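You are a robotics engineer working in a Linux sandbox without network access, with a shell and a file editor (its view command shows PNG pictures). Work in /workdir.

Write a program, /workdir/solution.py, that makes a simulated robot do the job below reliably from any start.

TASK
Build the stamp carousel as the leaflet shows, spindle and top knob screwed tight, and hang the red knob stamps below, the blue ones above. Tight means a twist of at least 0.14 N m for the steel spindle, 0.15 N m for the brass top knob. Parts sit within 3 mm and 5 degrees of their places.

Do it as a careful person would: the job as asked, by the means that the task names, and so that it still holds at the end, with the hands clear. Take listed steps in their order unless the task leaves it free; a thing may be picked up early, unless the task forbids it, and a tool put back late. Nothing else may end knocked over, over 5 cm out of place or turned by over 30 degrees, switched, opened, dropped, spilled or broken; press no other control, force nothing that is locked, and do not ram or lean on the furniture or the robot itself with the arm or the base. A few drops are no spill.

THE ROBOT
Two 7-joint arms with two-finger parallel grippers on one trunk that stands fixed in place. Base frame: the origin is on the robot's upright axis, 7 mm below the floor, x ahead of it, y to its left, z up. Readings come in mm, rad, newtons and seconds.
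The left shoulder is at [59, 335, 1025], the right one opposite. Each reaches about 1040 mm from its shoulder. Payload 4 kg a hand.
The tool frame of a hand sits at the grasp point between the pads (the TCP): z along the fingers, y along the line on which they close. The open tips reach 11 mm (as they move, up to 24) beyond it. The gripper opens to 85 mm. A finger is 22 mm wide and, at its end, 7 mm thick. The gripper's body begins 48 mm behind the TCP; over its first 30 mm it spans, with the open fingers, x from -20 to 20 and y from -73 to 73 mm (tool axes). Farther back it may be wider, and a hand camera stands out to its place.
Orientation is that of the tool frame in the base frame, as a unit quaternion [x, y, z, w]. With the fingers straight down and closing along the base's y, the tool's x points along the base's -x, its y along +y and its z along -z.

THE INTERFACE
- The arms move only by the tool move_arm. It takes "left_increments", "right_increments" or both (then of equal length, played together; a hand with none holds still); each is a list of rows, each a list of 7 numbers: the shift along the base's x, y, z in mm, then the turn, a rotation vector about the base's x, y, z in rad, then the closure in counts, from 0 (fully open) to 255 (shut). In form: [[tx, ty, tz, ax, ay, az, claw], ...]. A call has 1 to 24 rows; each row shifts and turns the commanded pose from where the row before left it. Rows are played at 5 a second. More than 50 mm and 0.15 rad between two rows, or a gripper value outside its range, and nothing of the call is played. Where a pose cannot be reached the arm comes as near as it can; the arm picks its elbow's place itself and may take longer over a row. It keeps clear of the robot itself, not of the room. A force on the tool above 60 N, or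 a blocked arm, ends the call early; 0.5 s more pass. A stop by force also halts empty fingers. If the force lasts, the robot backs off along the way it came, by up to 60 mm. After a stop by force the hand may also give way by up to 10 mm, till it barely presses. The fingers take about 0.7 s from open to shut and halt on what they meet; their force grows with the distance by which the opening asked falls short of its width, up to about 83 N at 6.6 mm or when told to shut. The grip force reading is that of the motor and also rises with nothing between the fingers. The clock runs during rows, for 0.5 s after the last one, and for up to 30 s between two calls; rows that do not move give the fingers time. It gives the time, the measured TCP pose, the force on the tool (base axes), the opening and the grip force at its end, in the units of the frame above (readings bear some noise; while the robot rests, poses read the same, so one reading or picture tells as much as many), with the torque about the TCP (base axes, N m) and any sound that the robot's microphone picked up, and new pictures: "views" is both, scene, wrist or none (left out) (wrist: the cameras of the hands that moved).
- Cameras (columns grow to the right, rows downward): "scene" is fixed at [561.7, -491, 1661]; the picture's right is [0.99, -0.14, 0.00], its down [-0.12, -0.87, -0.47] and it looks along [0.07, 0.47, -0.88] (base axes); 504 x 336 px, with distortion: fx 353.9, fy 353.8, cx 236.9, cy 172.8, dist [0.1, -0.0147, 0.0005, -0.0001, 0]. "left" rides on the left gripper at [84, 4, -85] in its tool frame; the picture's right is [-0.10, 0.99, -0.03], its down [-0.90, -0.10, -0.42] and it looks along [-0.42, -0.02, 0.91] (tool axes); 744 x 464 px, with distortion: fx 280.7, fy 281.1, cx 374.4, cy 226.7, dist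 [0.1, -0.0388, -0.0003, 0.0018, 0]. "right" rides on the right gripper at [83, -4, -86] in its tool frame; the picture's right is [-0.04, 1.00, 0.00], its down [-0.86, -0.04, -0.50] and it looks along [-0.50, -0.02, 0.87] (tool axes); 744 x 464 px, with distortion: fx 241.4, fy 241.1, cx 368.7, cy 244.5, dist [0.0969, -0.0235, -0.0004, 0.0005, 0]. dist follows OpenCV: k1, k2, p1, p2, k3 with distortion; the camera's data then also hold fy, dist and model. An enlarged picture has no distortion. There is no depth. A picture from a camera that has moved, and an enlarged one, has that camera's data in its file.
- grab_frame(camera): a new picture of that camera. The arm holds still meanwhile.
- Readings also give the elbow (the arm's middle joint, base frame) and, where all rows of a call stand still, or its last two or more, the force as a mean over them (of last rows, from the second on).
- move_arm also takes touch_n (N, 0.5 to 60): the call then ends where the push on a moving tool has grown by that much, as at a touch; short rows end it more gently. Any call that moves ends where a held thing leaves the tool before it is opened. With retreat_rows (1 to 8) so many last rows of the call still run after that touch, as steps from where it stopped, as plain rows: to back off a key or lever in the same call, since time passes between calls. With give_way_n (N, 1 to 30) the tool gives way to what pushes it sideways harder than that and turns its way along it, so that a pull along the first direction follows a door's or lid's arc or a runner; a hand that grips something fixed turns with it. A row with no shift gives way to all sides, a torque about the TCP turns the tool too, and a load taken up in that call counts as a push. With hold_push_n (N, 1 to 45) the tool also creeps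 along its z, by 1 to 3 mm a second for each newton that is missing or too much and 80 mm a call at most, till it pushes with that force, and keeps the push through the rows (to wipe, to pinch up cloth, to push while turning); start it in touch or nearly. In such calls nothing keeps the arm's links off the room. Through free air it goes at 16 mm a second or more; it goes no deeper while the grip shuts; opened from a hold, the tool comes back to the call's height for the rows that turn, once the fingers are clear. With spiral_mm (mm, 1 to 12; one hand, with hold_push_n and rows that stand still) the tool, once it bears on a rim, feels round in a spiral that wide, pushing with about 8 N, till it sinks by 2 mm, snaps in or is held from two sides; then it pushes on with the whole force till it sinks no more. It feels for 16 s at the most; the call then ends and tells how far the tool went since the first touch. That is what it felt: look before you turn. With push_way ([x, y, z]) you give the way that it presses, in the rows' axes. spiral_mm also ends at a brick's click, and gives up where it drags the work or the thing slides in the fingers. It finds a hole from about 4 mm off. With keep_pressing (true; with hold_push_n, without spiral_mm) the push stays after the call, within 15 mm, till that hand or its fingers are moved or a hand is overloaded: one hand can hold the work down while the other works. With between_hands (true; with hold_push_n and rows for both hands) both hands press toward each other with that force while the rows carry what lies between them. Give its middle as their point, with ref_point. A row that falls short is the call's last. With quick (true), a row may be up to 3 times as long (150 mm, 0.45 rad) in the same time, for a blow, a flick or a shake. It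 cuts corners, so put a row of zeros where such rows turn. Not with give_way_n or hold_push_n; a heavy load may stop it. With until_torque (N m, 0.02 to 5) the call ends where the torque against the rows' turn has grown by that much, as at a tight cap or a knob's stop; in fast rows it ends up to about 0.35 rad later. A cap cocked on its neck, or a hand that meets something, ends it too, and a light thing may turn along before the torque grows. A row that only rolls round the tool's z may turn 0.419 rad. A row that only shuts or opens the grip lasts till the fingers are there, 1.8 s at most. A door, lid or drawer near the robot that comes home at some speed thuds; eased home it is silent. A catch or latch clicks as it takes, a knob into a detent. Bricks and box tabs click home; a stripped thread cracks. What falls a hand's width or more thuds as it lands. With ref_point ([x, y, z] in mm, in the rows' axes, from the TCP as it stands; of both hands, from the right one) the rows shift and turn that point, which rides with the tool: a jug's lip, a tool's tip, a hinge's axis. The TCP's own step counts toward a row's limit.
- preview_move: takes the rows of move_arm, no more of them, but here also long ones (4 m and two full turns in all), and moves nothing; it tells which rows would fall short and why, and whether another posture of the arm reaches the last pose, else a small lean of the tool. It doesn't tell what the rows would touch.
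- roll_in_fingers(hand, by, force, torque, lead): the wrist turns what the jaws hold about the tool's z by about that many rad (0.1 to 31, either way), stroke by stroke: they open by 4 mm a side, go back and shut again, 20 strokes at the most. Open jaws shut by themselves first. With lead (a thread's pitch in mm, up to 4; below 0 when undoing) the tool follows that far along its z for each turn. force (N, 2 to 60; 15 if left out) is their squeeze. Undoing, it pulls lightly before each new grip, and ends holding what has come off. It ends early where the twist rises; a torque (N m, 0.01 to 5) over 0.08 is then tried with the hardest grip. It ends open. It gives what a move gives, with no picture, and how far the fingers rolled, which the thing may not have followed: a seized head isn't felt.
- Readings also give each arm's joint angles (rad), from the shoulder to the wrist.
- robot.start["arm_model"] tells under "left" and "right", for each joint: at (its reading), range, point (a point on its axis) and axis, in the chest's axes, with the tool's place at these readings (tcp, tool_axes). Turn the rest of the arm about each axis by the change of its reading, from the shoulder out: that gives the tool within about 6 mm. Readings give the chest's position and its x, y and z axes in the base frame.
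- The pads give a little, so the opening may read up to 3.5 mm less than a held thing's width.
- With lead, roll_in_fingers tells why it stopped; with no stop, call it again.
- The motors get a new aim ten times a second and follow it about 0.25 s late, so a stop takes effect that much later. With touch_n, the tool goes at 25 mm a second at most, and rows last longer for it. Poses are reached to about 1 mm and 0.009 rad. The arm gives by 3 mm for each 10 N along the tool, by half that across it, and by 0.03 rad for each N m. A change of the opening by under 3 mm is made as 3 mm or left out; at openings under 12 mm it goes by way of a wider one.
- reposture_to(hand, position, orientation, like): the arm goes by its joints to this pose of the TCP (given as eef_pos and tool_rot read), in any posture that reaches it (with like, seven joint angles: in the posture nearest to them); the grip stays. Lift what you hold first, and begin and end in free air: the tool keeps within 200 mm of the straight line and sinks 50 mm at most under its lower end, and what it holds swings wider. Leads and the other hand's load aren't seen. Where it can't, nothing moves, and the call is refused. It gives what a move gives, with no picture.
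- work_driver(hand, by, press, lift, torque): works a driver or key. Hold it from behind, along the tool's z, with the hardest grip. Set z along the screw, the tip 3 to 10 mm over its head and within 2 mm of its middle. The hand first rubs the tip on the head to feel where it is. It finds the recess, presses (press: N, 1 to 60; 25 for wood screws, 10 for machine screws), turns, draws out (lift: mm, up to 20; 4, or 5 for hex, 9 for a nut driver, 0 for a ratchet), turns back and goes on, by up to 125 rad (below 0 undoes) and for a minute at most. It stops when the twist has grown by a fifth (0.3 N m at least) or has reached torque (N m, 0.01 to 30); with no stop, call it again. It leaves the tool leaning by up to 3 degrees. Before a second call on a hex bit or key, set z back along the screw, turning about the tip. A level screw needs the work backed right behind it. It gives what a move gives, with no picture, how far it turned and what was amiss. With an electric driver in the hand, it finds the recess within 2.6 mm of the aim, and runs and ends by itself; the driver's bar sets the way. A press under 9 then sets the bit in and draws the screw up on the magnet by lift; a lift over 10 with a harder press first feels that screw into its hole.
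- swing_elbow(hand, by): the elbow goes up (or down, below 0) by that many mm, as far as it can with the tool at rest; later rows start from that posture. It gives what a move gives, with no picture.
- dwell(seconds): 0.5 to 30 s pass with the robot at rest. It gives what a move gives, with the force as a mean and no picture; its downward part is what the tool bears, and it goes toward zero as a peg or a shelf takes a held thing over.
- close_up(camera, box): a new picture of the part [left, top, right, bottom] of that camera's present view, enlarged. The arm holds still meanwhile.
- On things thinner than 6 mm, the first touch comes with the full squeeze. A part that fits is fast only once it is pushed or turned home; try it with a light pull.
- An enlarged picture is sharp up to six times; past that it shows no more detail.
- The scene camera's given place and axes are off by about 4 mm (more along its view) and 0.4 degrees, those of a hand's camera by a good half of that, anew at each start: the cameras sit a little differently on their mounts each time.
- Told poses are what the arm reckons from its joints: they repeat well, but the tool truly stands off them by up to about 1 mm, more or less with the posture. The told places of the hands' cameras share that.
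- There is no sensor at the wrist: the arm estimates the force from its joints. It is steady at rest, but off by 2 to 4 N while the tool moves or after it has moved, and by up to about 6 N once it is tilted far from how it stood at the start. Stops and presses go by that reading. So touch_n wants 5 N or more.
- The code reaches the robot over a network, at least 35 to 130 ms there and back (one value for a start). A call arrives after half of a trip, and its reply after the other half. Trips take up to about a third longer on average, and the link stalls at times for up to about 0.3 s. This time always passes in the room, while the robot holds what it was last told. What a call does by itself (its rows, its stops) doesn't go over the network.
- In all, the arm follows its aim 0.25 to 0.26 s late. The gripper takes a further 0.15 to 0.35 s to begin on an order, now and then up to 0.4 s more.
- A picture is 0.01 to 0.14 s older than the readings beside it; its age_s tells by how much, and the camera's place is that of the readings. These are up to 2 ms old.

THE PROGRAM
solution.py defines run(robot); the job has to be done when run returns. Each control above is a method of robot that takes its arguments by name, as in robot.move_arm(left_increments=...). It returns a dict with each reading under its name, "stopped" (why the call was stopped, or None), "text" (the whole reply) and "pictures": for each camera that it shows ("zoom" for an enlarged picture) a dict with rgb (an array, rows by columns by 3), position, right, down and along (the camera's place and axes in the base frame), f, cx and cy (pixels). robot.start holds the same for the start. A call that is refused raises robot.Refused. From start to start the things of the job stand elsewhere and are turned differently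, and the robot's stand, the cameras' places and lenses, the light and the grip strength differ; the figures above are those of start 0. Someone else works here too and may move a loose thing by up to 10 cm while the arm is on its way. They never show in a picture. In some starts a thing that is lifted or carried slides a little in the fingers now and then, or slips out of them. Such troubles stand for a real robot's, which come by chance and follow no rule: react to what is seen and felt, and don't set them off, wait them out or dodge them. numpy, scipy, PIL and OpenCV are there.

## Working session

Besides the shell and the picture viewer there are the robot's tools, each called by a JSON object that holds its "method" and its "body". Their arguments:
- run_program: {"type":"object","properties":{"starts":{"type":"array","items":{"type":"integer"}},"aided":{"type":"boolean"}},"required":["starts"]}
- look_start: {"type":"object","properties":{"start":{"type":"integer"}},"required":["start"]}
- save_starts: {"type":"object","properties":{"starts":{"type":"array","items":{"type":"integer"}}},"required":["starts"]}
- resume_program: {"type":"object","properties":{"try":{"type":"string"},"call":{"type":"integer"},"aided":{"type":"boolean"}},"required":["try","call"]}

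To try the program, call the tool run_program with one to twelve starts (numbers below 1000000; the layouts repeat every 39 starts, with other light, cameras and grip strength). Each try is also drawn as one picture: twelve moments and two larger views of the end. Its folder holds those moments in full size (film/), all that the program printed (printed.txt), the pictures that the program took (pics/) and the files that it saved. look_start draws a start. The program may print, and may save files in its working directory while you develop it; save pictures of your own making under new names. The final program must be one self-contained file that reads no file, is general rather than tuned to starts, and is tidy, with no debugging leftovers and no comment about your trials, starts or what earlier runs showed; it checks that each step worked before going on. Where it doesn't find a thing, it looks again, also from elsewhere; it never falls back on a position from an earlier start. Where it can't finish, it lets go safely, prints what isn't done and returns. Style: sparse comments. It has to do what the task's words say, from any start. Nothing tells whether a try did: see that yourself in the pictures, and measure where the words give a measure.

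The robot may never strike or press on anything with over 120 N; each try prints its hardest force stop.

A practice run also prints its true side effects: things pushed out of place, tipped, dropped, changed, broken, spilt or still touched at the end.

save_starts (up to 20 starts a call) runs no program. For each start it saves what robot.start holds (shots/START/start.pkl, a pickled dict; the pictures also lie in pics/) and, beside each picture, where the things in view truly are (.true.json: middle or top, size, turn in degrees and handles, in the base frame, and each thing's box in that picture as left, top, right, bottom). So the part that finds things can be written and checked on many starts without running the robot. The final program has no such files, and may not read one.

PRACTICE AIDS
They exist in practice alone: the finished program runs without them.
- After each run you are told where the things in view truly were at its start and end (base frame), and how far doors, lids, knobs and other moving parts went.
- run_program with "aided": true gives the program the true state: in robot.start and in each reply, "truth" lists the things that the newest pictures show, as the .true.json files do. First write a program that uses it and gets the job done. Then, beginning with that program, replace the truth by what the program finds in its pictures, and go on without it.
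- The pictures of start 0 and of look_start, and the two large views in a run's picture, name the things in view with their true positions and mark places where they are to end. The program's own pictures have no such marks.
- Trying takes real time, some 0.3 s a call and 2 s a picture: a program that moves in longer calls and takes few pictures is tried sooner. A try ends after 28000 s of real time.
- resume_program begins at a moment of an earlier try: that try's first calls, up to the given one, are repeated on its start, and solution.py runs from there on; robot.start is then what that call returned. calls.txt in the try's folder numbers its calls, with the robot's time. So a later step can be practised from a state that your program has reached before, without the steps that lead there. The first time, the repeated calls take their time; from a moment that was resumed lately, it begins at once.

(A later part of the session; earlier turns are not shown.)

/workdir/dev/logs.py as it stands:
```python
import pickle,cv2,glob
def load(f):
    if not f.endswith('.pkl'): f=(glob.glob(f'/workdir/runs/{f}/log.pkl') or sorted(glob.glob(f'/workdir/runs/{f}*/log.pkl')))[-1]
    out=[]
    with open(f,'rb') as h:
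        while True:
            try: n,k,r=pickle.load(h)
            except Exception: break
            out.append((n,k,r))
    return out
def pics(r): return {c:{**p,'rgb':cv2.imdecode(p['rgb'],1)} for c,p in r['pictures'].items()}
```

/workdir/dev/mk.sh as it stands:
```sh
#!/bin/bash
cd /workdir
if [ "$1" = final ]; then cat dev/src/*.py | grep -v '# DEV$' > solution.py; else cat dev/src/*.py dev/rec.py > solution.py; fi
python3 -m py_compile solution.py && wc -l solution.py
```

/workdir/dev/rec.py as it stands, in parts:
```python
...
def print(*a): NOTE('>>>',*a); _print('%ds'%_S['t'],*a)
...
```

{"method": "run_program", "body": {"starts": [146,156,155,139,149,150,151,152,153,154], "aided": true}}

```text
start 146: the program ran to its end; ended at 1065 s after 483 calls; force stops 0; side effects: none; picture: runs/034_start146/film.png
truly, at the start (base frame, mm): iron carousel foot middle [633.0, 3.0, 771.0], turned 92.0 degrees; brass spacer tube middle [406.0, 74.0, 779.0], turned 49.0 degrees; large slotted wheel middle [566.0, 312.0, 765.0], turned 36.0 degrees; red knob stamp middle [399.0, 19.0, 785.0], turned -1.0 degrees; red knob stamp middle [365.0, -153.0, 785.0], turned 53.0 degrees; red knob stamp middle [354.0, -56.0, 781.0], turned -105.0 degrees; red knob stamp middle [373.0, -253.0, 785.0], turned 23.0 degrees; red knob stamp middle [582.0, -307.0, 785.0], turned -32.0 degrees; black spacer tube middle [413.0, -113.0, 784.0], turned 147.0 degrees; small slotted wheel middle [405.0, 322.0, 765.0], turned 9.0 degrees; blue knob stamp middle [464.0, 100.0, 785.0], turned -1.0 degrees; blue knob stamp middle [606.0, -225.0, 785.0], turned 149.0 degrees; blue knob stamp middle [433.0, -158.0, 785.0], turned 70.0 degrees; blue knob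 stamp middle [449.0, -279.0, 785.0], turned -55.0 degrees; steel spindle middle [659.0, 128.0, 849.0], turned -105.0 degrees; brass top knob middle [467.0, 180.0, 766.0], turned -23.0 degrees
truly, at the end (base frame, mm): iron carousel foot middle [633.0, 3.0, 771.0], turned 90.0 degrees; large slotted wheel middle [633.0, 3.0, 859.0], turned 40.0 degrees; red knob stamp middle [610.0, 60.0, 837.0], turned 19.0 degrees; red knob stamp middle [617.0, -56.0, 837.0], turned 38.0 degrees; red knob stamp middle [681.0, 42.0, 837.0], turned -21.0 degrees; red knob stamp middle [571.0, -1.0, 837.0], turned 12.0 degrees; red knob stamp middle [685.0, -30.0, 837.0], turned 10.0 degrees; black spacer tube middle [633.0, 3.0, 902.0], turned 40.0 degrees; small slotted wheel middle [633.0, 3.0, 945.0], turned 94.0 degrees; blue knob stamp middle [630.0, 44.0, 923.0], turned 138.0 degrees; blue knob stamp middle [673.0, 6.0, 923.0], turned 108.0 degrees; blue knob stamp middle [636.0, -37.0, 923.0], turned 44.0 degrees; blue knob stamp middle [592.0, 1.0, 923.0], turned -80.0 degrees; steel spindle middle [633.0, 3.0, 873.0], turned -4.0 degrees; brass top knob middle [633.0, 3.0, 971.0], turned 93.0 degrees
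1065s The carousel is built and all stamps hang on it.

start 156: the program ran to its end; ended at 1155 s after 560 calls; force stops 0; side effects: none; picture: runs/034_start156/film.png
truly, at the start (base frame, mm): iron carousel foot middle [639.0, 5.0, 771.0], turned 92.0 degrees; brass spacer tube middle [524.0, -112.0, 778.0], turned -167.0 degrees; large slotted wheel middle [694.0, 303.0, 765.0], turned -49.0 degrees; red knob stamp middle [474.0, 142.0, 783.0], turned -109.0 degrees; red knob stamp middle [688.0, -123.0, 783.0], turned -168.0 degrees; red knob stamp middle [783.0, -277.0, 779.0], turned 163.0 degrees; red knob stamp middle [724.0, -190.0, 783.0], turned -144.0 degrees; red knob stamp middle [669.0, -176.0, 783.0], turned 22.0 degrees; black spacer tube middle [791.0, 55.0, 775.0], turned 89.0 degrees; small slotted wheel middle [454.0, 313.0, 765.0], turned 116.0 degrees; blue knob stamp middle [755.0, -72.0, 783.0], turned 117.0 degrees; blue knob stamp middle [500.0, -67.0, 783.0], turned -105.0 degrees; blue knob stamp middle [662.0, -304.0, 776.0], turned 13.0 degrees; blue knob stamp middle [766.0, 142.0, 783.0], turned -145.0 degrees; steel spindle middle [688.0, 167.0, 842.0], turned 166.0 degrees; brass top knob middle [508.0, 40.0, 766.0], turned 169.0 degrees
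truly, at the end (base frame, mm): iron carousel foot middle [639.0, 6.0, 771.0], turned 89.0 degrees; brass spacer tube middle [639.0, 6.0, 817.0], turned 160.0 degrees; large slotted wheel middle [639.0, 6.0, 852.0], turned 8.0 degrees; red knob stamp middle [649.0, 62.0, 831.0], turned -133.0 degrees; red knob stamp middle [589.0, 33.0, 831.0], turned 149.0 degrees; red knob stamp middle [665.0, -45.0, 831.0], turned -141.0 degrees; red knob stamp middle [696.0, 14.0, 831.0], turned -134.0 degrees; red knob stamp middle [599.0, -34.0, 831.0], turned -11.0 degrees; black spacer tube middle [639.0, 6.0, 892.0], turned 71.0 degrees; small slotted wheel middle [639.0, 6.0, 931.0], turned -172.0 degrees; blue knob stamp middle [645.0, -31.0, 911.0], turned -159.0 degrees; blue knob stamp middle [634.0, 43.0, 911.0], turned -127.0 degrees; blue knob stamp middle [602.0, 1.0, 911.0], turned 7.0 degrees; blue knob stamp middle [677.0, 12.0, 911.0], turned -127.0 degrees; steel spindle middle [639.0, 6.0, 864.0], turned 127.0 degrees; brass top knob middle [639.0, 6.0, 956.0], turned -110.0 degrees
1015s Setback: the part left the fingers.
1154s The carousel is built and all stamps hang on it.

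start 155: the program ran to its end; ended at 1533 s after 689 calls; force stops 0; side effects: none; picture: runs/034_start155/film.png
truly, at the start (base frame, mm): iron carousel foot middle [613.0, 30.0, 764.0], turned -117.0 degrees; brass spacer tube middle [650.0, -102.0, 772.0], turned 96.0 degrees; large slotted wheel middle [594.0, 416.0, 758.0], turned 70.0 degrees; red knob stamp middle [504.0, -286.0, 772.0], turned -162.0 degrees; red knob stamp middle [445.0, -210.0, 777.0], turned 131.0 degrees; red knob stamp middle [580.0, -69.0, 777.0], turned -96.0 degrees; red knob stamp middle [391.0, 56.0, 777.0], turned -29.0 degrees; red knob stamp middle [516.0, -110.0, 777.0], turned 18.0 degrees; black spacer tube middle [575.0, 154.0, 776.0], turned 90.0 degrees; small slotted wheel middle [391.0, 352.0, 758.0], turned -109.0 degrees; blue knob stamp middle [414.0, -343.0, 751.0], turned -176.0 degrees; blue knob stamp middle [601.0, -168.0, 777.0], turned -177.0 degrees; blue knob stamp middle [385.0, -49.0, 777.0], turned 109.0 degrees; blue knob stamp middle [578.0, -221.0, 777.0], turned 78.0 degrees; steel spindle middle [638.0, 209.0, 840.0], turned -109.0 degrees; brass top knob middle [422.0, 230.0, 759.0], turned 58.0 degrees
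truly, at the end (base frame, mm): iron carousel foot middle [614.0, 31.0, 764.0], turned -125.0 degrees; brass spacer tube middle [614.0, 31.0, 813.0], turned 89.0 degrees; large slotted wheel middle [614.0, 31.0, 851.0], turned 65.0 degrees; red knob stamp middle [569.0, 72.0, 829.0], turned -179.0 degrees; red knob stamp middle [625.0, -29.0, 829.0], turned 154.0 degrees; red knob stamp middle [675.0, 24.0, 829.0], turned 121.0 degrees; red knob stamp middle [640.0, 86.0, 829.0], turned -9.0 degrees; red knob stamp middle [560.0, 2.0, 829.0], turned 33.0 degrees; black spacer tube middle [614.0, 31.0, 893.0], turned 98.0 degrees; small slotted wheel middle [614.0, 31.0, 936.0], turned 173.0 degrees; blue knob stamp middle [609.0, -9.0, 914.0], turned 58.0 degrees; blue knob stamp middle [654.0, 26.0, 914.0], turned -89.0 degrees; blue knob stamp middle [619.0, 71.0, 914.0], turned 117.0 degrees; blue knob stamp middle [574.0, 36.0, 914.0], turned 130.0 degrees; steel spindle middle [614.0, 31.0, 864.0], turned 153.0 degrees; brass top knob middle [614.0, 31.0, 962.0], turned 4.0 degrees
402s Setback: the large wheel is not on the carousel.
525s Setback: the red stamp is not where it was.
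781s Setback: the small wheel is not on the carousel.
1175s Setback: the part left the fingers.
1350s Setback: the part left the fingers.
1533s The carousel is built and all stamps hang on it.

start 139: the program ran to its end; ended at 1339 s after 629 calls; force stops 0; side effects: none; picture: runs/034_start139/film.png
truly, at the start (base frame, mm): iron carousel foot middle [384.0, 42.0, 760.0], turned -160.0 degrees; brass spacer tube middle [425.0, 203.0, 768.0], turned 54.0 degrees; large slotted wheel middle [448.0, 409.0, 754.0], turned -87.0 degrees; red knob stamp middle [490.0, 211.0, 774.0], turned -3.0 degrees; red knob stamp middle [299.0, -58.0, 769.0], turned -97.0 degrees; red knob stamp middle [456.0, -153.0, 774.0], turned -138.0 degrees; red knob stamp middle [588.0, 46.0, 774.0], turned -31.0 degrees; red knob stamp middle [600.0, -175.0, 774.0], turned -142.0 degrees; black spacer tube middle [511.0, 255.0, 773.0], turned -56.0 degrees; small slotted wheel middle [608.0, 368.0, 754.0], turned -25.0 degrees; blue knob stamp middle [555.0, -249.0, 774.0], turned -91.0 degrees; blue knob stamp middle [528.0, -200.0, 774.0], turned -135.0 degrees; blue knob stamp middle [307.0, -253.0, 774.0], turned -172.0 degrees; blue knob stamp middle [411.0, -263.0, 774.0], turned -100.0 degrees; steel spindle middle [595.0, 169.0, 836.0], turned 149.0 degrees; brass top knob middle [377.0, 214.0, 755.0], turned 175.0 degrees
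truly, at the end (base frame, mm): iron carousel foot middle [384.0, 43.0, 760.0], turned -169.0 degrees; brass spacer tube middle [383.0, 42.0, 809.0], turned 21.0 degrees; large slotted wheel middle [384.0, 42.0, 846.0], turned -165.0 degrees; red knob stamp middle [422.0, 89.0, 824.0], turned -71.0 degrees; red knob stamp middle [440.0, 22.0, 824.0], turned -61.0 degrees; red knob stamp middle [381.0, -18.0, 824.0], turned -126.0 degrees; red knob stamp middle [351.0, 93.0, 824.0], turned -73.0 degrees; red knob stamp middle [326.0, 27.0, 824.0], turned -124.0 degrees; black spacer tube middle [384.0, 43.0, 888.0], turned -89.0 degrees; small slotted wheel middle [384.0, 43.0, 930.0], turned -92.0 degrees; blue knob stamp middle [382.0, 2.0, 908.0], turned -35.0 degrees; blue knob stamp middle [345.0, 44.0, 908.0], turned -167.0 degrees; blue knob stamp middle [424.0, 41.0, 908.0], turned 125.0 degrees; blue knob stamp middle [385.0, 83.0, 908.0], turned -58.0 degrees; steel spindle middle [384.0, 43.0, 859.0], turned -77.0 degrees; brass top knob middle [384.0, 43.0, 956.0], turned -45.0 degrees
570s Setback: the part left the fingers.
792s Setback: the part left the fingers.
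858s Setback: the part left the fingers.
1338s The carousel is built and all stamps hang on it.

start 149: the program ran to its end; ended at 1155 s after 536 calls; force stops 0; side effects: none; picture: runs/034_start149/film.png
truly, at the start (base frame, mm): iron carousel foot middle [462.0, 62.0, 770.0], turned -83.0 degrees; brass spacer tube middle [637.0, 156.0, 778.0], turned -102.0 degrees; large slotted wheel middle [497.0, 294.0, 764.0], turned -141.0 degrees; red knob stamp middle [561.0, -120.0, 783.0], turned 164.0 degrees; red knob stamp middle [592.0, -36.0, 783.0], turned 25.0 degrees; red knob stamp middle [526.0, -263.0, 783.0], turned -35.0 degrees; red knob stamp middle [338.0, -251.0, 783.0], turned 144.0 degrees; red knob stamp middle [417.0, -241.0, 783.0], turned 169.0 degrees; black spacer tube middle [629.0, -79.0, 783.0], turned -160.0 degrees; small slotted wheel middle [339.0, 243.0, 764.0], turned 164.0 degrees; blue knob stamp middle [560.0, -196.0, 783.0], turned 28.0 degrees; blue knob stamp middle [325.0, 48.0, 783.0], turned -19.0 degrees; blue knob stamp middle [578.0, 106.0, 783.0], turned 38.0 degrees; blue knob stamp middle [452.0, -31.0, 783.0], turned 38.0 degrees; steel spindle middle [596.0, 175.0, 847.0], turned 3.0 degrees; brass top knob middle [437.0, 193.0, 765.0], turned 20.0 degrees
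truly, at the end (base frame, mm): iron carousel foot middle [462.0, 62.0, 770.0], turned -89.0 degrees; brass spacer tube middle [461.0, 62.0, 820.0], turned -19.0 degrees; large slotted wheel middle [462.0, 62.0, 857.0], turned -163.0 degrees; red knob stamp middle [403.0, 44.0, 835.0], turned 167.0 degrees; red knob stamp middle [498.0, 111.0, 835.0], turned -28.0 degrees; red knob stamp middle [461.0, 0.0, 835.0], turned -6.0 degrees; red knob stamp middle [520.0, 42.0, 835.0], turned -129.0 degrees; red knob stamp middle [427.0, 112.0, 835.0], turned 99.0 degrees; black spacer tube middle [462.0, 62.0, 900.0], turned -122.0 degrees; small slotted wheel middle [462.0, 62.0, 943.0], turned 161.0 degrees; blue knob stamp middle [500.0, 49.0, 921.0], turned -21.0 degrees; blue knob stamp middle [476.0, 101.0, 921.0], turned 7.0 degrees; blue knob stamp middle [423.0, 75.0, 921.0], turned 4.0 degrees; blue knob stamp middle [449.0, 24.0, 921.0], turned 80.0 degrees; steel spindle middle [462.0, 62.0, 871.0], turned -7.0 degrees; brass top knob middle [462.0, 62.0, 969.0], turned -96.0 degrees
340s Setback: the brass tube did not go on.
1154s The carousel is built and all stamps hang on it.

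start 150: the program ran to its end; ended at 1230 s after 546 calls; force stops 0; side effects: none; picture: runs/034_start150/film.png
truly, at the start (base frame, mm): iron carousel foot middle [528.0, 31.0, 764.0], turned -91.0 degrees; brass spacer tube middle [383.0, -34.0, 772.0], turned -171.0 degrees; large slotted wheel middle [602.0, 347.0, 758.0], turned 11.0 degrees; red knob stamp middle [528.0, -208.0, 777.0], turned 98.0 degrees; red knob stamp middle [370.0, -306.0, 777.0], turned 140.0 degrees; red knob stamp middle [497.0, -270.0, 777.0], turned 116.0 degrees; red knob stamp middle [400.0, 26.0, 777.0], turned -161.0 degrees; red knob stamp middle [358.0, -199.0, 777.0], turned -82.0 degrees; black spacer tube middle [634.0, -97.0, 776.0], turned -173.0 degrees; small slotted wheel middle [437.0, 324.0, 758.0], turned 129.0 degrees; blue knob stamp middle [632.0, -267.0, 777.0], turned 102.0 degrees; blue knob stamp middle [572.0, -119.0, 777.0], turned -177.0 degrees; blue knob stamp middle [663.0, -13.0, 777.0], turned -73.0 degrees; blue knob stamp middle [535.0, -297.0, 777.0], turned 160.0 degrees; steel spindle middle [623.0, 159.0, 839.0], turned 34.0 degrees; brass top knob middle [619.0, 93.0, 759.0], turned 168.0 degrees
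truly, at the end (base frame, mm): iron carousel foot middle [528.0, 32.0, 764.0], turned -96.0 degrees; brass spacer tube middle [529.0, 31.0, 812.0], turned -132.0 degrees; large slotted wheel middle [528.0, 32.0, 849.0], turned 85.0 degrees; red knob stamp middle [474.0, 56.0, 827.0], turned 75.0 degrees; red knob stamp middle [559.0, -19.0, 827.0], turned -160.0 degrees; red knob stamp middle [490.0, -13.0, 827.0], turned 119.0 degrees; red knob stamp middle [587.0, 45.0, 827.0], turned -163.0 degrees; red knob stamp middle [534.0, 92.0, 827.0], turned -104.0 degrees; black spacer tube middle [528.0, 32.0, 891.0], turned -133.0 degrees; small slotted wheel middle [529.0, 32.0, 932.0], turned 121.0 degrees; blue knob stamp middle [495.0, 11.0, 911.0], turned 117.0 degrees; blue knob stamp middle [549.0, -3.0, 911.0], turned -101.0 degrees; blue knob stamp middle [563.0, 51.0, 911.0], turned 177.0 degrees; blue knob stamp middle [508.0, 65.0, 911.0], turned 70.0 degrees; steel spindle middle [528.0, 32.0, 862.0], turned 45.0 degrees; brass top knob middle [528.0, 32.0, 958.0], turned -150.0 degrees
364s Setback: the brass tube did not go on.
739s Setback: the part left the fingers.
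1230s The carousel is built and all stamps hang on it.

start 151: the program ran to its end; ended at 1181 s after 525 calls; force stops 0; side effects: none; picture: runs/034_start151/film.png
truly, at the start (base frame, mm): iron carousel foot middle [460.0, -66.0, 761.0], turned -94.0 degrees; brass spacer tube middle [364.0, 14.0, 769.0], turned -98.0 degrees; large slotted wheel middle [544.0, 255.0, 753.0], turned -77.0 degrees; red knob stamp middle [256.0, 75.0, 766.0], turned -45.0 degrees; red knob stamp middle [384.0, -237.0, 774.0], turned 3.0 degrees; red knob stamp middle [310.0, -82.0, 774.0], turned 103.0 degrees; red knob stamp middle [356.0, -466.0, 766.0], turned 44.0 degrees; red knob stamp middle [462.0, -367.0, 774.0], turned 168.0 degrees; black spacer tube middle [504.0, -208.0, 773.0], turned -51.0 degrees; small slotted wheel middle [372.0, 264.0, 753.0], turned 46.0 degrees; blue knob stamp middle [543.0, -92.0, 774.0], turned 31.0 degrees; blue knob stamp middle [540.0, -261.0, 774.0], turned -157.0 degrees; blue knob stamp middle [322.0, -287.0, 774.0], turned 22.0 degrees; blue knob stamp middle [234.0, -317.0, 766.0], turned -97.0 degrees; steel spindle middle [506.0, 23.0, 833.0], turned 13.0 degrees; brass top knob middle [312.0, -162.0, 756.0], turned -68.0 degrees
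truly, at the end (base frame, mm): iron carousel foot middle [458.0, -66.0, 761.0], turned -136.0 degrees; brass spacer tube middle [458.0, -66.0, 807.0], turned -107.0 degrees; large slotted wheel middle [458.0, -66.0, 842.0], turned -107.0 degrees; red knob stamp middle [504.0, -31.0, 822.0], turned -38.0 degrees; red knob stamp middle [505.0, -99.0, 822.0], turned -32.0 degrees; red knob stamp middle [442.0, -121.0, 822.0], turned 72.0 degrees; red knob stamp middle [402.0, -67.0, 822.0], turned 90.0 degrees; red knob stamp middle [440.0, -13.0, 822.0], turned -141.0 degrees; black spacer tube middle [458.0, -66.0, 882.0], turned -28.0 degrees; small slotted wheel middle [458.0, -66.0, 922.0], turned 56.0 degrees; blue knob stamp middle [427.0, -45.0, 901.0], turned 57.0 degrees; blue knob stamp middle [480.0, -35.0, 901.0], turned -132.0 degrees; blue knob stamp middle [489.0, -87.0, 901.0], turned 123.0 degrees; blue knob stamp middle [437.0, -96.0, 901.0], turned -178.0 degrees; steel spindle middle [458.0, -66.0, 855.0], turned -126.0 degrees; brass top knob middle [458.0, -66.0, 946.0], turned 141.0 degrees
466s Setback: the red stamp is not where it was.
1180s The carousel is built and all stamps hang on it.

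start 152: the program ran to its end; ended at 1088 s after 519 calls; force stops 0; side effects: none; picture: runs/034_start152/film.png
truly, at the start (base frame, mm): iron carousel foot middle [555.0, -67.0, 766.0], turned -103.0 degrees; brass spacer tube middle [438.0, 7.0, 774.0], turned 92.0 degrees; large slotted wheel middle [609.0, 234.0, 760.0], turned 130.0 degrees; red knob stamp middle [424.0, -142.0, 779.0], turned 150.0 degrees; red knob stamp middle [479.0, -261.0, 779.0], turned -71.0 degrees; red knob stamp middle [690.0, -312.0, 779.0], turned -73.0 degrees; red knob stamp middle [512.0, -313.0, 779.0], turned 75.0 degrees; red knob stamp middle [438.0, -396.0, 779.0], turned 99.0 degrees; black spacer tube middle [648.0, -61.0, 779.0], turned -150.0 degrees; small slotted wheel middle [412.0, 246.0, 760.0], turned -15.0 degrees; blue knob stamp middle [392.0, 70.0, 779.0], turned 93.0 degrees; blue knob stamp middle [499.0, -373.0, 779.0], turned -41.0 degrees; blue knob stamp middle [419.0, -190.0, 779.0], turned 123.0 degrees; blue knob stamp middle [411.0, -63.0, 779.0], turned 94.0 degrees; steel spindle middle [636.0, 83.0, 843.0], turned -46.0 degrees; brass top knob middle [693.0, 0.0, 761.0], turned -53.0 degrees
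truly, at the end (base frame, mm): iron carousel foot middle [555.0, -66.0, 766.0], turned -109.0 degrees; brass spacer tube middle [555.0, -66.0, 816.0], turned -35.0 degrees; large slotted wheel middle [556.0, -66.0, 854.0], turned 17.0 degrees; red knob stamp middle [498.0, -46.0, 831.0], turned 101.0 degrees; red knob stamp middle [592.0, -116.0, 831.0], turned -5.0 degrees; red knob stamp middle [557.0, -5.0, 831.0], turned -149.0 degrees; red knob stamp middle [519.0, -116.0, 831.0], turned 83.0 degrees; red knob stamp middle [615.0, -48.0, 831.0], turned 71.0 degrees; black spacer tube middle [555.0, -67.0, 897.0], turned -141.0 degrees; small slotted wheel middle [556.0, -66.0, 940.0], turned -145.0 degrees; blue knob stamp middle [532.0, -33.0, 917.0], turned 98.0 degrees; blue knob stamp middle [522.0, -90.0, 917.0], turned -20.0 degrees; blue knob stamp middle [589.0, -43.0, 917.0], turned 114.0 degrees; blue knob stamp middle [580.0, -99.0, 917.0], turned 175.0 degrees; steel spindle middle [555.0, -66.0, 867.0], turned -67.0 degrees; brass top knob middle [555.0, -66.0, 966.0], turned -59.0 degrees
364s Setback: the large wheel is not where it was.
1088s The carousel is built and all stamps hang on it.

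start 153: the program ran to its end; ended at 1219 s after 556 calls; force stops 0; side effects: none; picture: runs/034_start153/film.png
truly, at the start (base frame, mm): iron carousel foot middle [447.0, 11.0, 774.0], turned 176.0 degrees; brass spacer tube middle [314.0, 207.0, 781.0], turned 1.0 degrees; large slotted wheel middle [476.0, 314.0, 768.0], turned -85.0 degrees; red knob stamp middle [347.0, -85.0, 787.0], turned 104.0 degrees; red knob stamp middle [348.0, -170.0, 787.0], turned -44.0 degrees; red knob stamp middle [409.0, -323.0, 787.0], turned 157.0 degrees; red knob stamp middle [275.0, 18.0, 782.0], turned 92.0 degrees; red knob stamp middle [485.0, -83.0, 787.0], turned 69.0 degrees; black spacer tube middle [316.0, 136.0, 786.0], turned 87.0 degrees; small slotted wheel middle [337.0, 310.0, 768.0], turned -42.0 degrees; blue knob stamp middle [513.0, -318.0, 787.0], turned 171.0 degrees; blue knob stamp middle [537.0, -120.0, 787.0], turned -92.0 degrees; blue knob stamp middle [303.0, -99.0, 787.0], turned -48.0 degrees; blue knob stamp middle [677.0, -171.0, 762.0], turned 84.0 degrees; steel spindle middle [530.0, 109.0, 847.0], turned -122.0 degrees; brass top knob middle [304.0, 95.0, 769.0], turned -54.0 degrees
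truly, at the end (base frame, mm): iron carousel foot middle [447.0, 11.0, 774.0], turned 163.0 degrees; brass spacer tube middle [447.0, 11.0, 821.0], turned 93.0 degrees; large slotted wheel middle [448.0, 12.0, 857.0], turned -126.0 degrees; red knob stamp middle [392.0, 28.0, 836.0], turned 69.0 degrees; red knob stamp middle [482.0, -35.0, 836.0], turned -112.0 degrees; red knob stamp middle [413.0, -35.0, 836.0], turned 149.0 degrees; red knob stamp middle [502.0, 30.0, 836.0], turned 81.0 degrees; red knob stamp middle [448.0, 69.0, 836.0], turned 84.0 degrees; black spacer tube middle [448.0, 11.0, 897.0], turned 90.0 degrees; small slotted wheel middle [448.0, 11.0, 938.0], turned -90.0 degrees; blue knob stamp middle [486.0, 11.0, 917.0], turned 155.0 degrees; blue knob stamp middle [447.0, -27.0, 917.0], turned -46.0 degrees; blue knob stamp middle [409.0, 12.0, 917.0], turned -122.0 degrees; blue knob stamp middle [448.0, 50.0, 917.0], turned -165.0 degrees; steel spindle middle [447.0, 11.0, 870.0], turned 120.0 degrees; brass top knob middle [447.0, 11.0, 962.0], turned 174.0 degrees
1219s The carousel is built and all stamps hang on it.

start 154: the program ran to its end; ended at 1075 s after 478 calls; force stops 0; side effects: none; picture: runs/034_start154/film.png
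truly, at the start (base frame, mm): iron carousel foot middle [533.0, -3.0, 765.0], turned -104.0 degrees; brass spacer tube middle [438.0, 136.0, 772.0], turned 109.0 degrees; large slotted wheel middle [670.0, 304.0, 759.0], turned -137.0 degrees; red knob stamp middle [663.0, -233.0, 777.0], turned 143.0 degrees; red knob stamp middle [448.0, -348.0, 773.0], turned -3.0 degrees; red knob stamp middle [456.0, -255.0, 777.0], turned -71.0 degrees; red knob stamp middle [571.0, -170.0, 777.0], turned 153.0 degrees; red knob stamp middle [674.0, -114.0, 777.0], turned -70.0 degrees; black spacer tube middle [542.0, -129.0, 777.0], turned -30.0 degrees; small slotted wheel middle [454.0, 275.0, 759.0], turned -153.0 degrees; blue knob stamp middle [419.0, -136.0, 777.0], turned 67.0 degrees; blue knob stamp middle [437.0, -8.0, 777.0], turned -44.0 degrees; blue knob stamp middle [588.0, -243.0, 777.0], turned -168.0 degrees; blue knob stamp middle [404.0, -34.0, 777.0], turned -73.0 degrees; steel spindle middle [644.0, 123.0, 838.0], turned 124.0 degrees; brass top knob middle [546.0, 134.0, 760.0], turned -13.0 degrees
truly, at the end (base frame, mm): iron carousel foot middle [532.0, -1.0, 765.0], turned -109.0 degrees; brass spacer tube middle [532.0, -2.0, 812.0], turned 121.0 degrees; large slotted wheel middle [532.0, -1.0, 848.0], turned -71.0 degrees; red knob stamp middle [552.0, -56.0, 827.0], turned 101.0 degrees; red knob stamp middle [591.0, 0.0, 827.0], turned -46.0 degrees; red knob stamp middle [486.0, -37.0, 827.0], turned -34.0 degrees; red knob stamp middle [485.0, 32.0, 827.0], turned -136.0 degrees; red knob stamp middle [549.0, 55.0, 827.0], turned -73.0 degrees; black spacer tube middle [532.0, -1.0, 889.0], turned -19.0 degrees; small slotted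 wheel middle [533.0, -1.0, 929.0], turned -162.0 degrees; blue knob stamp middle [496.0, -14.0, 908.0], turned 27.0 degrees; blue knob stamp middle [519.0, 35.0, 908.0], turned -146.0 degrees; blue knob stamp middle [545.0, -37.0, 908.0], turned -89.0 degrees; blue knob stamp middle [569.0, 11.0, 908.0], turned 66.0 degrees; steel spindle middle [532.0, -1.0, 861.0], turned 157.0 degrees; brass top knob middle [532.0, -1.0, 954.0], turned -53.0 degrees
606s Setback: the small wheel is not where it was.
1075s The carousel is built and all stamps hang on it.
```

```bash
cd /workdir && python3 dev/score.py runs/034_* ; cat dev/score.py
```

```text
034_start139 z -0.4 0.1 0.4 0.0 -0.4 0.3 red -0.7 -0.6 0.7 -0.5 -0.2 blue 1.1 -0.9 0.1 0.1 tilt 0 yaw 1.0
034_start146 z 0.2 0.3 0.6 0.8 1.2 1.3 red -0.1 -0.5 0.2 0.5 -0.0 blue 0.4 -0.6 -0.6 0.3 tilt 0 yaw 0.0
034_start149 z 0.2 0.3 -0.4 -0.2 0.2 0.3 red 0.1 -0.8 0.4 -0.3 -0.6 blue -0.6 0.7 0.4 -0.6 tilt 0 yaw 0.0
034_start150 z 0.8 0.3 0.0 0.8 0.8 0.6 red -0.9 -0.3 -1.1 0.4 0.3 blue -0.6 1.1 0.1 -1.1 tilt 0 yaw 0.0
034_start151 z 0.8 0.2 0.2 1.1 0.8 0.8 red 0.6 0.2 0.0 -1.2 -1.3 blue -0.4 0.2 -0.4 -1.2 tilt 0 yaw 1.0
034_start152 z 0.2 0.3 0.6 0.8 1.2 1.3 red -1.2 0.6 -0.6 0.0 1.0 blue -0.5 0.1 0.3 0.7 tilt 0 yaw 0.0
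034_start153 z 0.5 0.7 1.0 0.6 0.5 1.1 red -0.5 -0.2 -0.8 0.2 -0.0 blue 0.6 -0.4 -0.4 0.6 tilt 0 yaw 0.0
034_start154 z -0.6 -0.6 0.4 -0.2 0.4 0.8 red 0.1 0.6 -0.0 -1.0 0.1 blue -0.4 -0.4 -0.4 0.3 tilt 0 yaw -1.0
034_start155 z 0.3 -0.5 0.2 0.5 0.3 0.6 red -0.3 -0.2 0.2 -0.4 0.1 blue -0.2 -0.2 -0.2 -0.2 tilt 0 yaw 0.0
034_start156 z -0.2 0.2 0.2 0.1 -0.2 0.8 red -0.3 -0.4 0.0 0.3 -0.7 blue -0.4 -0.5 -0.5 0.6 tilt 0 yaw 0.0
# end state of aided runs from the last truths
import sys; sys.path.insert(0,'/workdir/dev')
from logs import *; import numpy as np
for name in sys.argv[1:]:
    name=name.split('/')[-1]; L=load(name); T=[]
    for n,k,r in [x for x in L if x[0] in('close_up','grab_frame')][:-5:-1]:
        for t in r.get('truth',[]):
            if 'centre' in t and not any(o['name']==t['name'] and np.linalg.norm(np.subtract(o['centre'],t['centre']))<8 for o in T): T.append(t)
    g=lambda w:[t for t in T if w in t['name']]
    try:
        f=g('foot')[0]; s=g('large')[0]['size'][0]/156; c=np.array(f['centre'][:2]); z=f['foot_top_z'][0]; out=[]
        for w,h in (('spindle',24),('brass sp',42),('large',94),('black',118),('small',180),('top knob',205)):
            t=g(w); out.append('%.1f'%(t[0]['foot_top_z'][0]-z-h*s) if t else '-')
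        for w,r in (('red',62),('blue',41)): out.append(w+' '+' '.join('%.1f'%(np.linalg.norm(t['centre'][:2]-c)-r*s) for t in g(w+' knob')))
        print(name,'z',' '.join(out),'tilt',max(t['tilt'] for t in T if np.linalg.norm(t['centre'][:2]-c)<80),'yaw',(g('small')[0]['yaw']-g('large')[0]['yaw']+9)%18-9)
    except IndexError: print(name,'incomplete')
```

```bash
cd /workdir && grep -E "roll|wring|confirm (steel|brass top|knob|spindle)" runs/034_start151/notes.txt | cut -c1-250; echo; grep -B14 -A8 "did not go on" runs/034_start149/notes.txt | cut -c1-220;  echo; grep -B14 -A8 "did not go on" runs/034_start150/notes.txt | cut -c1-220
```

```text
54 107s   confirm spindle [0.5 -0.4 5.1] 0.732
57 145s   roll 8.7 4 [460.2 -66.5 924.2] 15.2 None (foot -94 sp 329 knob 26 ((460.0 -67.0)))
60 185s   roll 8.7 4 [460.3 -66.6 923.3] 15.2 None (foot -94 sp 191 knob 26 ((460.0 -66.0)))
63 225s   roll 8.7 4 [459.9 -67.1 923.1] 15.2 None (foot -94 sp 52 knob 26 ((460.0 -67.0)))
66 266s   roll 8.7 4 [460.0 -67.0 922.1] 15.2 None (foot -94 sp 274 knob 26 ((460.0 -67.0)))
68 301s      ! roll_in_fingers the twist at the wrist rose to the torque asked for
69 301s   roll 4.5 4 [459.7 -66.9 921.5] 14.8 the twist at the wrist rose to the torque asked for (foot -98 sp 12 knob 30 ((459.0 -67.0)))
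74 308s   wring 0.19 (foot -105 sp 11 knob 37 ((459.0 -67.0)))
79 314s   wring 0.26 (foot -113 sp 10 knob 45 ((459.0 -67.0)))
84 318s   confirm spindle [0.3 -0.5 -0.9] 0.723
378 770s   confirm knob [0.3 0.2 6.2] 0.673
381 810s   roll 8.7 4 [458.6 -66.4 969.5] 37.6 None (foot -113 sp 10 knob 237 ((459.0 -66.0)))
384 850s   roll 8.7 4 [458.8 -66.7 968.7] 37.6 None (foot -113 sp 10 knob 98 ((459.0 -67.0)))
387 892s   roll 8.7 4 [458.9 -66.8 967.8] 37.6 None (foot -113 sp 10 knob 320 ((459.0 -67.0)))
390 933s   roll 8.7 4 [459.1 -66.1 967.4] 38.0 None (foot -113 sp 10 knob 181 ((459.0 -67.0)))
392 968s      ! roll_in_fingers the twist at the wrist rose to the torque asked for
393 968s   roll 4.5 4 [458.7 -66.2 967.4] 36.8 the twist at the wrist rose to the torque asked for (foot -122 sp 10 knob 280 ((458.0 -66.0)))
398 975s   wring 0.22 (foot -128 sp 10 knob 278 ((458.0 -66.0)))
403 981s   wring 0.26 (foot -136 sp 10 knob 277 ((458.0 -66.0)))
408 985s   confirm knob [0.3 0.2 0.3] 0.691

84 305s   watch [0.3 -0.4 0.2] [1.9 -0.3 -0.5] (0.7 0.75) ()
84 305s   confirm spindle [0.1 -0.3 0.0] 0.755
93 314s inspect brass tube 0.736 [636.5 155.9 776.5] 0.363
93 314s fetch brass tube 0.0734 3.2 3.3
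96 319s pick brass tube left 0.46 [636.5 155.8 795.3] [0.4 -0.2 -0.0] 0.636
103 328s   watch [-1.0 0.3 -0.1] [0.8 -0.2 0.2] (0.78 0.82) ()
103 328s   sight 0.679 [-1.4 0.1 -2.5] 0.928
106 330s   watch [0.4 0.0 -0.0] [1.8 -0.7 0.1] (0.76 0.8) ()
106 330s   sight 0.68 [-0.1 0.1 0.0] 0.0888
108 335s      ! move_arm stopped in row 17 (left hand): the force on the tool changed by as muc
110 338s      ! move_arm stopped in row 3 (left hand): the force on the tool changed by as much
110 338s   lowered 161.7 [1.5 -0.6 0.2]
112 338s   watch [0.1 -0.1 -0.1] [1.3 -0.6 0.9] (0.75 0.8) ()
112 338s   sight 0.719 [0.5 0.2 0.2] 0.53
113 340s >>> Setback: the brass tube did not go on.
118 347s   watch [1.4 0.3 0.3] [1.5 -0.3 -0.7] (0.77 0.8) ()
118 347s   sight 0.748 [0.8 0.4 -0.2] 0.171
121 349s   watch [-0.2 -0.3 -0.0] [0.5 0.8 -0.9] (0.78 0.8) ()
121 349s   sight 0.764 [0.3 0.2 0.2] 0.263
126 366s      ! move_arm stopped in row 10 (left hand): the force on the tool changed by as muc
127 367s   lowered -0.0129 [0.5 -1.1 1.2]
131 370s   watch [-0.2 -0.2 0.3] [0.6 0.5 -0.8] (0.71 0.78 0.76) ()
131 370s   confirm brass tube [-0.4 0.1 0.3] 0.76

87 332s fetch brass tube 0.166 3.2 3.4
93 344s pick brass tube right 0.46 [382.4 -33.2 791.0] [0.0 0.2 -0.0] 0.675
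100 353s   watch [-1.8 0.7 0.7] [0.4 -3.1 -0.5] (0.75 0.68) ()
100 353s   sight 0.707 [-11.3 -1.0 0.8] 9.9
103 355s   watch [0.7 -1.4 -1.5] [2.1 -2.4 0.2] (0.76 0.65) ()
103 355s   sight 0.607 [1.8 -0.7 -1.9] 0.713
106 356s   watch [0.2 0.8 -2.5] [1.2 -2.3 -0.4] (0.8 0.63) ()
106 356s   sight 0.685 [0.8 -0.4 -2.0] 0.428
109 358s   watch [-0.1 -0.1 -0.2] [-0.2 -0.1 -0.2] (0.8 0.63) ()
109 358s   sight 0.722 [-0.2 -0.1 -0.6] 0.986
111 362s      ! move_arm stopped in row 10 (right hand): the force on the tool changed by as mu
112 363s   lowered 171.1 [0.9 0.2 -1.1]
114 363s   watch [-0.2 -0.3 -0.2] [-0.2 -0.1 -0.4] (0.8 0.67) ()
114 363s   sight 0.719 [0.2 0.1 -0.1] 0.157
115 364s >>> Setback: the brass tube did not go on.
118 368s put down brass tube [636.0 -168.0 746.6] 0.659
120 373s      ! move_arm stopped in row 12 (right hand): the force on the tool changed by as mu
132 386s inspect brass tube 0.677 [638.8 -157.5 772.0] 0.256
132 386s fetch brass tube 1.1 3.7 5.2
137 397s pick brass tube left 0.46 [638.9 -157.6 790.4] [-0.2 -0.1 0.0] 0.626
144 408s   watch [0.2 -0.3 0.6] [0.8 0.3 -1.8] (0.71 0.79) ()
144 408s   sight 0.768 [0.1 -0.7 0.2] 1.4
147 409s   watch [-0.0 0.4 0.3] [0.7 0.7 -1.4] (0.72 0.81) ()
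```

```bash
cd /workdir && for d in runs/033_* runs/034_*; do echo "$d: $(grep -E "wring|roll .* rose" $d/notes.txt | sed -E 's/.*(wring [-0-9.]+|roll [0-9.]+).*\(foot ([-0-9]+) sp ([-0-9]+) knob ([-0-9]+).*/\1(\2,\3,\4)/' | sed 's/wring //' | tr '\n' ' ')"; done; cat dev/t_tight.py | head -40; cat dev/x_twist.py | head -60
```

```text
runs/033_start138: roll 4.8(-106,72,248) 0.17(-106,66,248) 0.18(-106,66,248) 0.27(-106,66,248) roll 4.8(-107,74,213) 0.18(-107,67,204) 0.29(-114,67,202) 
runs/033_start139: roll 8.1(-160,103,335) 0.18(-160,101,335) 0.15(-160,101,335) 0.15(-161,102,336) 0.18(-161,102,336) 0.14(-161,102,336) 0.15(-161,102,336) 0.14(-161,102,336) 
runs/033_start140: roll 3.0(-72,307,221) 0.18(-72,303,221) 0.25(-72,303,221) roll 2.7(-73,303,176) 0.72(-78,303,173) 
runs/033_start141: roll 7.2(-102,8,274) 0.25(-108,6,280) 0.26(-117,6,289) roll 7.3(-121,7,33) 0.4(-129,6,33) 
runs/033_start142: roll 8.1(-71,287,70) 0.18(-71,278,70) 0.29(-71,275,70) roll 8.0(-74,275,251) 1.2(-75,276,247) 
runs/033_start143: roll 7.3(-104,12,248) 0.12(-105,8,249) 0.1(-105,8,249) 0.11(-105,8,249) 0.12(-105,8,249) 0.13(-105,8,249) 0.12(-105,8,249) 0.13(-105,8,249) roll 7.3(-105,11,29) 0.49(-105,7,22) 
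runs/033_start144: roll 1.7(10,68,277) 0.13(10,66,277) 0.14(10,66,277) 0.14(10,66,277) 0.12(10,66,277) 0.11(10,65,277) 0.13(10,65,277) 0.15(9,66,278) roll 1.7(9,67,258) 0.59(9,66,256) 
runs/033_start145: roll 0.279(-41,284,311) 0.08(-41,284,311) 0.06(-41,283,311) 0.07(-41,283,311) 0.08(-41,283,311) 0.09(-41,283,311) 0.08(-41,283,311) 0.04(-41,283,311) 0(-41,284,226) 0(-41,284,226) -0.01(-41,284,225) 0(-41,284,225) 0(-41,284,226) 0.01(-41,284,225) 0(-41,284,226) roll 5.2(-41,286,79) 0.36(-41,284,75) 
runs/033_start146: roll 0.559(92,242,245) 0.17(92,241,245) 0.07(92,241,245) 0.12(92,240,245) 0.19(92,239,245) 0.12(92,238,245) 0.12(92,236,245) 0.12(92,236,245) 
runs/033_start147: roll 8.1(-79,143,26) 0.07(-80,135,27) 0.31(-81,136,28) roll 8.1(-81,138,101) 0.18(-81,136,92) 0.25(-88,135,91) 
runs/033_start148: roll 5.2(-85,356,96) 0.17(-85,347,96) 0.19(-85,346,96) 0.19(-85,346,96) 0.18(-85,346,96) roll 5.2(-85,346,54) 0.58(-92,347,53) 
runs/034_start139: roll 8.1(-160,104,335) 0.16(-160,102,335) 0.15(-161,103,336) 0.16(-161,103,336) 0.15(-161,103,336) 0.17(-161,102,336) 0.13(-161,102,336) 0.2(-161,102,336) roll 8.0(-161,102,142) 0.19(-161,101,133) 0.2(-161,93,125) 0.44(-169,92,124) 
runs/034_start146: roll 0.541(92,269,245) 0.09(92,267,245) 0.25(92,267,245) roll 0.559(91,267,6) 0.58(90,266,3) 
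runs/034_start149: roll 2.5(-83,91,103) 0.13(-83,83,103) 0.34(-83,83,103) roll 2.2(-83,84,4) 0.18(-83,83,355) 0.38(-89,82,353) 
runs/034_start150: roll 8.1(-91,150,259) 0.18(-91,141,259) 0.31(-91,141,259) roll 8.0(-91,144,318) 0.18(-91,141,309) 0.76(-96,141,306) 
runs/034_start151: roll 4.5(-98,12,30) 0.19(-105,11,37) 0.26(-113,10,45) roll 4.5(-122,10,280) 0.22(-128,10,278) 0.26(-136,10,277) 
runs/034_start152: roll 5.3(-103,49,50) 0.36(-103,42,50) roll 5.3(-103,42,61) 0.2(-103,42,51) 0.68(-109,42,50) 
runs/034_start153: roll 4.3(175,320,131) 0.17(175,318,131) 0.17(175,318,131) 0.15(175,317,131) 0.16(175,317,131) 0.15(175,317,131) 0.16(175,317,131) roll 4.3(168,318,15) 0.38(163,317,11) 
runs/034_start154: roll 1.7(-104,274,91) 0.21(-104,266,91) 0.25(-106,267,93) roll 1.3(-106,271,70) 0.25(-106,267,61) 0.37(-109,266,56) 
runs/034_start155: roll 1.3(-117,286,175) 0.24(-117,277,175) roll 1.7(-120,278,132) 0.81(-125,278,129) 
runs/034_start156: roll 5.3(92,42,77) 0.37(92,38,77) roll 5.3(92,39,166) 0.49(89,38,161) 
import sys; sys.path.insert(0,'/workdir/dev')
from logs import *
for name in sys.argv[1:]:
    L=load(name); last=None; pend=False; print(name)
    for i,(n,k,r) in enumerate(L):
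        y={t['name'].split()[-1] if 'wheel' not in t['name'] else t['name'][:5]:t['yaw'] for t in r.get('truth',[]) if t['name'] in('iron carousel foot','steel spindle','brass top knob','large slotted wheel','small slotted wheel')}
        if n=='roll_in_fingers':
            if not pend: print('  before',last)
            pend=True; print('   ',r['fingers rolled'],r['strokes'],r['stopped'])
        elif n in('close_up','grab_frame') and y:
            last={**(last or {}),**y}
            if pend: print('  after ',last); pend=False
    print('  end   ',last)
import numpy as np
from scipy.spatial.transform import Rotation as R
def run(robot):
    s=robot.start
    side=min(('left','right'),key=lambda h:s[h+'_eef_pos'][2])
    other='left' if side=='right' else 'right'
    f=open('x.txt','w')
    def truth():
        T=robot.grab_frame(camera=other).get('truth',[])
        g=lambda w:([t['yaw'] for t in T if w in t['name']] or [np.nan])[0]
        return g('foot'),g('spindle'),g('top knob'),[t['centre'][:2] for t in T if 'foot' in t['name']]
    def mv(rows,**k): return robot.move_arm(**{side+'_increments':rows},**k)
    tz=lambda r:r[side+'_torque'][2]
    op=int((85.3-max(s[side+'_grip_width'],18))*2.97)
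    z=R.from_quat(s[side+'_tool_rot']).as_matrix()[:,2]; v=np.cross(z,[0,0,-1])
    mv([[0,0,0,*map(float,v),op]]+[[0,0,0,0,0,0,op]]*2)
    j=s[side+'_joint angles'][6]*(1 if side=='left' else -1)
    mv([[0,0,0,0,0,j/20,op]]*20)
    print('start',truth(),file=f)
    for i,(step,n,lim) in enumerate([(.012,20,.25),(.012,20,.25),(.012,20,.25),(.04,8,.25),(.012,20,.25)]):
        a=tz(mv([[0,0,0,0,0,0,op]])); g=mv([[0,0,0,0,0,0,255]]*3); t1=truth()
        r=mv([[0,0,0,0,0,-step,255]]*n,until_torque=lim)
        d=robot.dwell(seconds=1) if i==4 else r
        o=mv([[0,0,0,0,0,0,op]]*2)
        print('free %.2f grip %.2f held %.2f dwell %.2f open %.2f => %.2f'%(a,tz(g),tz(r),tz(d),tz(o),tz(r)-tz(o)),(r['stopped'] or '')[:18],g[side+'_gripper_force'],g[side+'_ft_force'],t1[:3],truth(),file=f)
    mv([[0,0,0,0,0,0,255]]*3); mv([[0,0,0,0,0,.03,255]]); sw=[]
    for i in range(6): sw.append((-tz(mv([[0,0,0,0,0,.045,255]]))+tz(mv([[0,0,0,0,0,-.045,255]])))/2)
    print('T0',np.round(sw,2),np.mean(sw),truth(),file=f)
```

```bash
cd /workdir && cat dev/rec.py; python3 - <<'E'
import sys; sys.path.insert(0,'dev')
from logs import *
L=load('034_start151')
for n,k,r in L[-6:]:
    if r.get('truth'):
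        for t in r['truth']:
            if any(w in t['name'] for w in('foot','spindle','top knob')): print(t)
        break
E
```

```text
# ---- dev recorder
import pickle as _pk
class _Rec:
    def __init__(s,robot):
        s._r=robot; s.Refused=robot.Refused; s.start=robot.start; s._f=open('log.pkl','wb'); s._n=0; s._put('start',{},robot.start)
    def _put(s,name,kw,r):
        r=dict(r); r['pictures']={c:{**p,'rgb':cv2.imencode('.png',p['rgb'],[cv2.IMWRITE_PNG_COMPRESSION,1])[1]} for c,p in r.get('pictures',{}).items()}
        _pk.dump((name,kw,r),s._f); s._f.flush()
    def __getattr__(s,name):
        def f(**kw):
            r=getattr(s._r,name)(**kw); s._n+=1; s._put(name,kw,r)
            _S['n']=s._n; _S['t']=r.get('time_s',_S['t'])
            if r.get('stopped'): NOTE('     !',name,r['stopped'][:70])
            for k in r:
                if 'sound' in k or 'short' in k or 'heard' in k: NOTE('     !',k,str(r[k])[:300])
            return r
        return f
_run=run
def run(robot):
    _run(_Rec(robot))

_S={'n':0,'t':0,'f':open('notes.txt','w')}
def _fmt(a):
    if isinstance(a,(float,np.floating)): return '%.3g'%a if abs(a)<1 else '%.1f'%a
    if isinstance(a,np.ndarray): return '['+' '.join('%.1f'%v for v in a.ravel())+']'
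    if isinstance(a,(list,tuple)): return '('+' '.join(map(_fmt,a))+')'
    return str(a)
def NOTE(*a): _S['f'].write('%d %ds '%(_S['n'],_S['t'])+' '.join(map(_fmt,a))+'\n'); _S['f'].flush()
_print=print
def print(*a): NOTE('>>>',*a); _print('%ds'%_S['t'],*a)
def TRACE(name,score,rated,p):
    if rated>.4: NOTE('      cand',name,score,rated,p.middle,p.pose.tilt/DEG)
def SNAP(name,views,parts,others=None):
    ims=[]
    for v in views:
        im=np.zeros((464,744,3),np.uint8); a=(255*(v.rgb[:464,:744,::-1]/255.)**.8).astype(np.uint8); im[:a.shape[0],:a.shape[1]]=a
        for p in parts:
            for u in v.project(p.seen(v,others or parts)[0]): cv2.circle(im,(int(u[0]*8),int(u[1]*8)),6,(255,0,255),-1,cv2.LINE_AA,3)
        ims.append(im)
    cv2.imwrite('s%04d_%s.jpg'%(_S['n'],name),np.hstack(ims),[cv2.IMWRITE_JPEG_QUALITY,88])
def YAWS_NOW(arm):
    if 'truth' not in arm.link.robot.start: return ''
    T=arm.link.robot.grab_frame(camera='left' if arm.side=='right' else 'right').get('truth',[])
    g=lambda w:([t['yaw'] for t in T if w in t['name']] or [np.nan])[0]
    return 'foot %.0f sp %.0f knob %.0f'%(g('foot'),(g('spindle')-g('foot'))%360,(g('top knob')-g('foot'))%360),[t['centre'][:2] for t in T if 'foot' in t['name']]
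{'name': 'iron carousel foot', 'centre': [458.0, -66.0, 761.0], 'size': [122.0, 122.0, 33.0], 'yaw': -136.0, 'tilt': 0, 'foot_top_z': [744.0, 778.0]}
{'name': 'steel spindle', 'centre': [458.0, -66.0, 855.0], 'size': [24.0, 24.0, 176.0], 'yaw': -126.0, 'tilt': 0, 'foot_top_z': [767.0, 943.0]}
{'name': 'brass top knob', 'centre': [458.0, -66.0, 946.0], 'size': [26.0, 26.0, 24.0], 'yaw': 141.0, 'tilt': 0, 'foot_top_z': [934.0, 958.0]}
```

```bash
cd /workdir && cp -r dev/src dev/src_bak34 && dev/mk.sh final && awk 'length>120' solution.py; grep -nE "DEV|NOTE|SNAP|TRACE|truth|open\(" solution.py; python3 -m pyflakes solution.py 2>&1 | head; sed -n 1,130p solution.py
```

```text
1876 solution.py
python3.13: No module named pyflakes
"""Builds the stamp carousel in the leaflet's order and hangs the stamps on it.

Units: mm, rad, N. The parts are found by fitting their outlines to the hand cameras' pictures.
"""
import contextlib
import copy
import functools
import itertools

import cv2
import numpy as np
from scipy.ndimage import gaussian_filter1d
from scipy.optimize import linear_sum_assignment
from scipy.spatial.transform import Rotation

X, Y, UP = np.eye(3)
DOWN = np.diag([-1.0, 1.0, -1.0])
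MIRROR = np.array([1, -1, 1])
DEG = np.pi / 180


class GiveUp(Exception):
    """The job cannot be finished."""


class Trouble(Exception):
    """A step did not work and may be tried again."""


class Slipped(Trouble):
    """The held part has left the fingers."""


class Lost(Trouble):
    """The carousel is not seen where it stood."""


class OutOfReach(Trouble):
    """The arm cannot go that way."""


# ---------------------------------------------------------------- geometry

def norm(v):
    return np.linalg.norm(v, axis=-1)


def unit(v):
    return v / np.maximum(norm(v), 1e-9)[..., None]


def dot(a, b):
    return (a * b).sum(-1)


def wrap(angle, period=2 * np.pi):
    return (angle + period / 2) % period - period / 2


def heading(angle):
    return np.stack([np.cos(angle), np.sin(angle), np.zeros_like(angle, float)], -1)


def bearing(v):
    return np.arctan2(v[..., 1], v[..., 0])


def turn(vector):
    return Rotation.from_rotvec(vector).as_matrix()


def turn_vector(matrix):
    return Rotation.from_matrix(matrix).as_rotvec()


def swing(a, b):
    """The shortest turn that takes the direction a to b."""
    across = np.cross(a, b)
    return unit(across + 1e-9 * X) * np.arctan2(norm(across), a @ b)


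class Pose:
    def __init__(self, p, R=np.eye(3)):
        self.p, self.R = np.array(p, float), np.array(R, float)

    def __matmul__(self, other):
        return Pose(self.p + self.R @ other.p, self.R @ other.R)

    @property
    def axis(self):
        return self.R[:, 2]

    @property
    def tilt(self):
        return np.arccos(np.clip(self.R[2, 2], -1, 1))

    @property
    def yaw(self):
        return bearing(self.R[:, 0])

    def inverse(self):
        return Pose(-self.p @ self.R, self.R.T)

    def to_world(self, points):
        return points @ self.R.T + self.p

    def to_local(self, points):
        return (points - self.p) @ self.R

    def shifted(self, by):
        return Pose(self.p + by, self.R)

    def turned(self, vector, about=None):
        about = self.p if about is None else about
        R = turn(vector)
        return Pose(about + R @ (self.p - about), R @ self.R)


def box(xs, ys, zs):
    return np.array(list(itertools.product(xs, ys, zs)), float)


# ---------------------------------------------------------------- shapes

def stations(length, spacing):
    count = max(int(length / spacing), 1)
    return (np.arange(count) + 0.5) / count


class Shape:
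```

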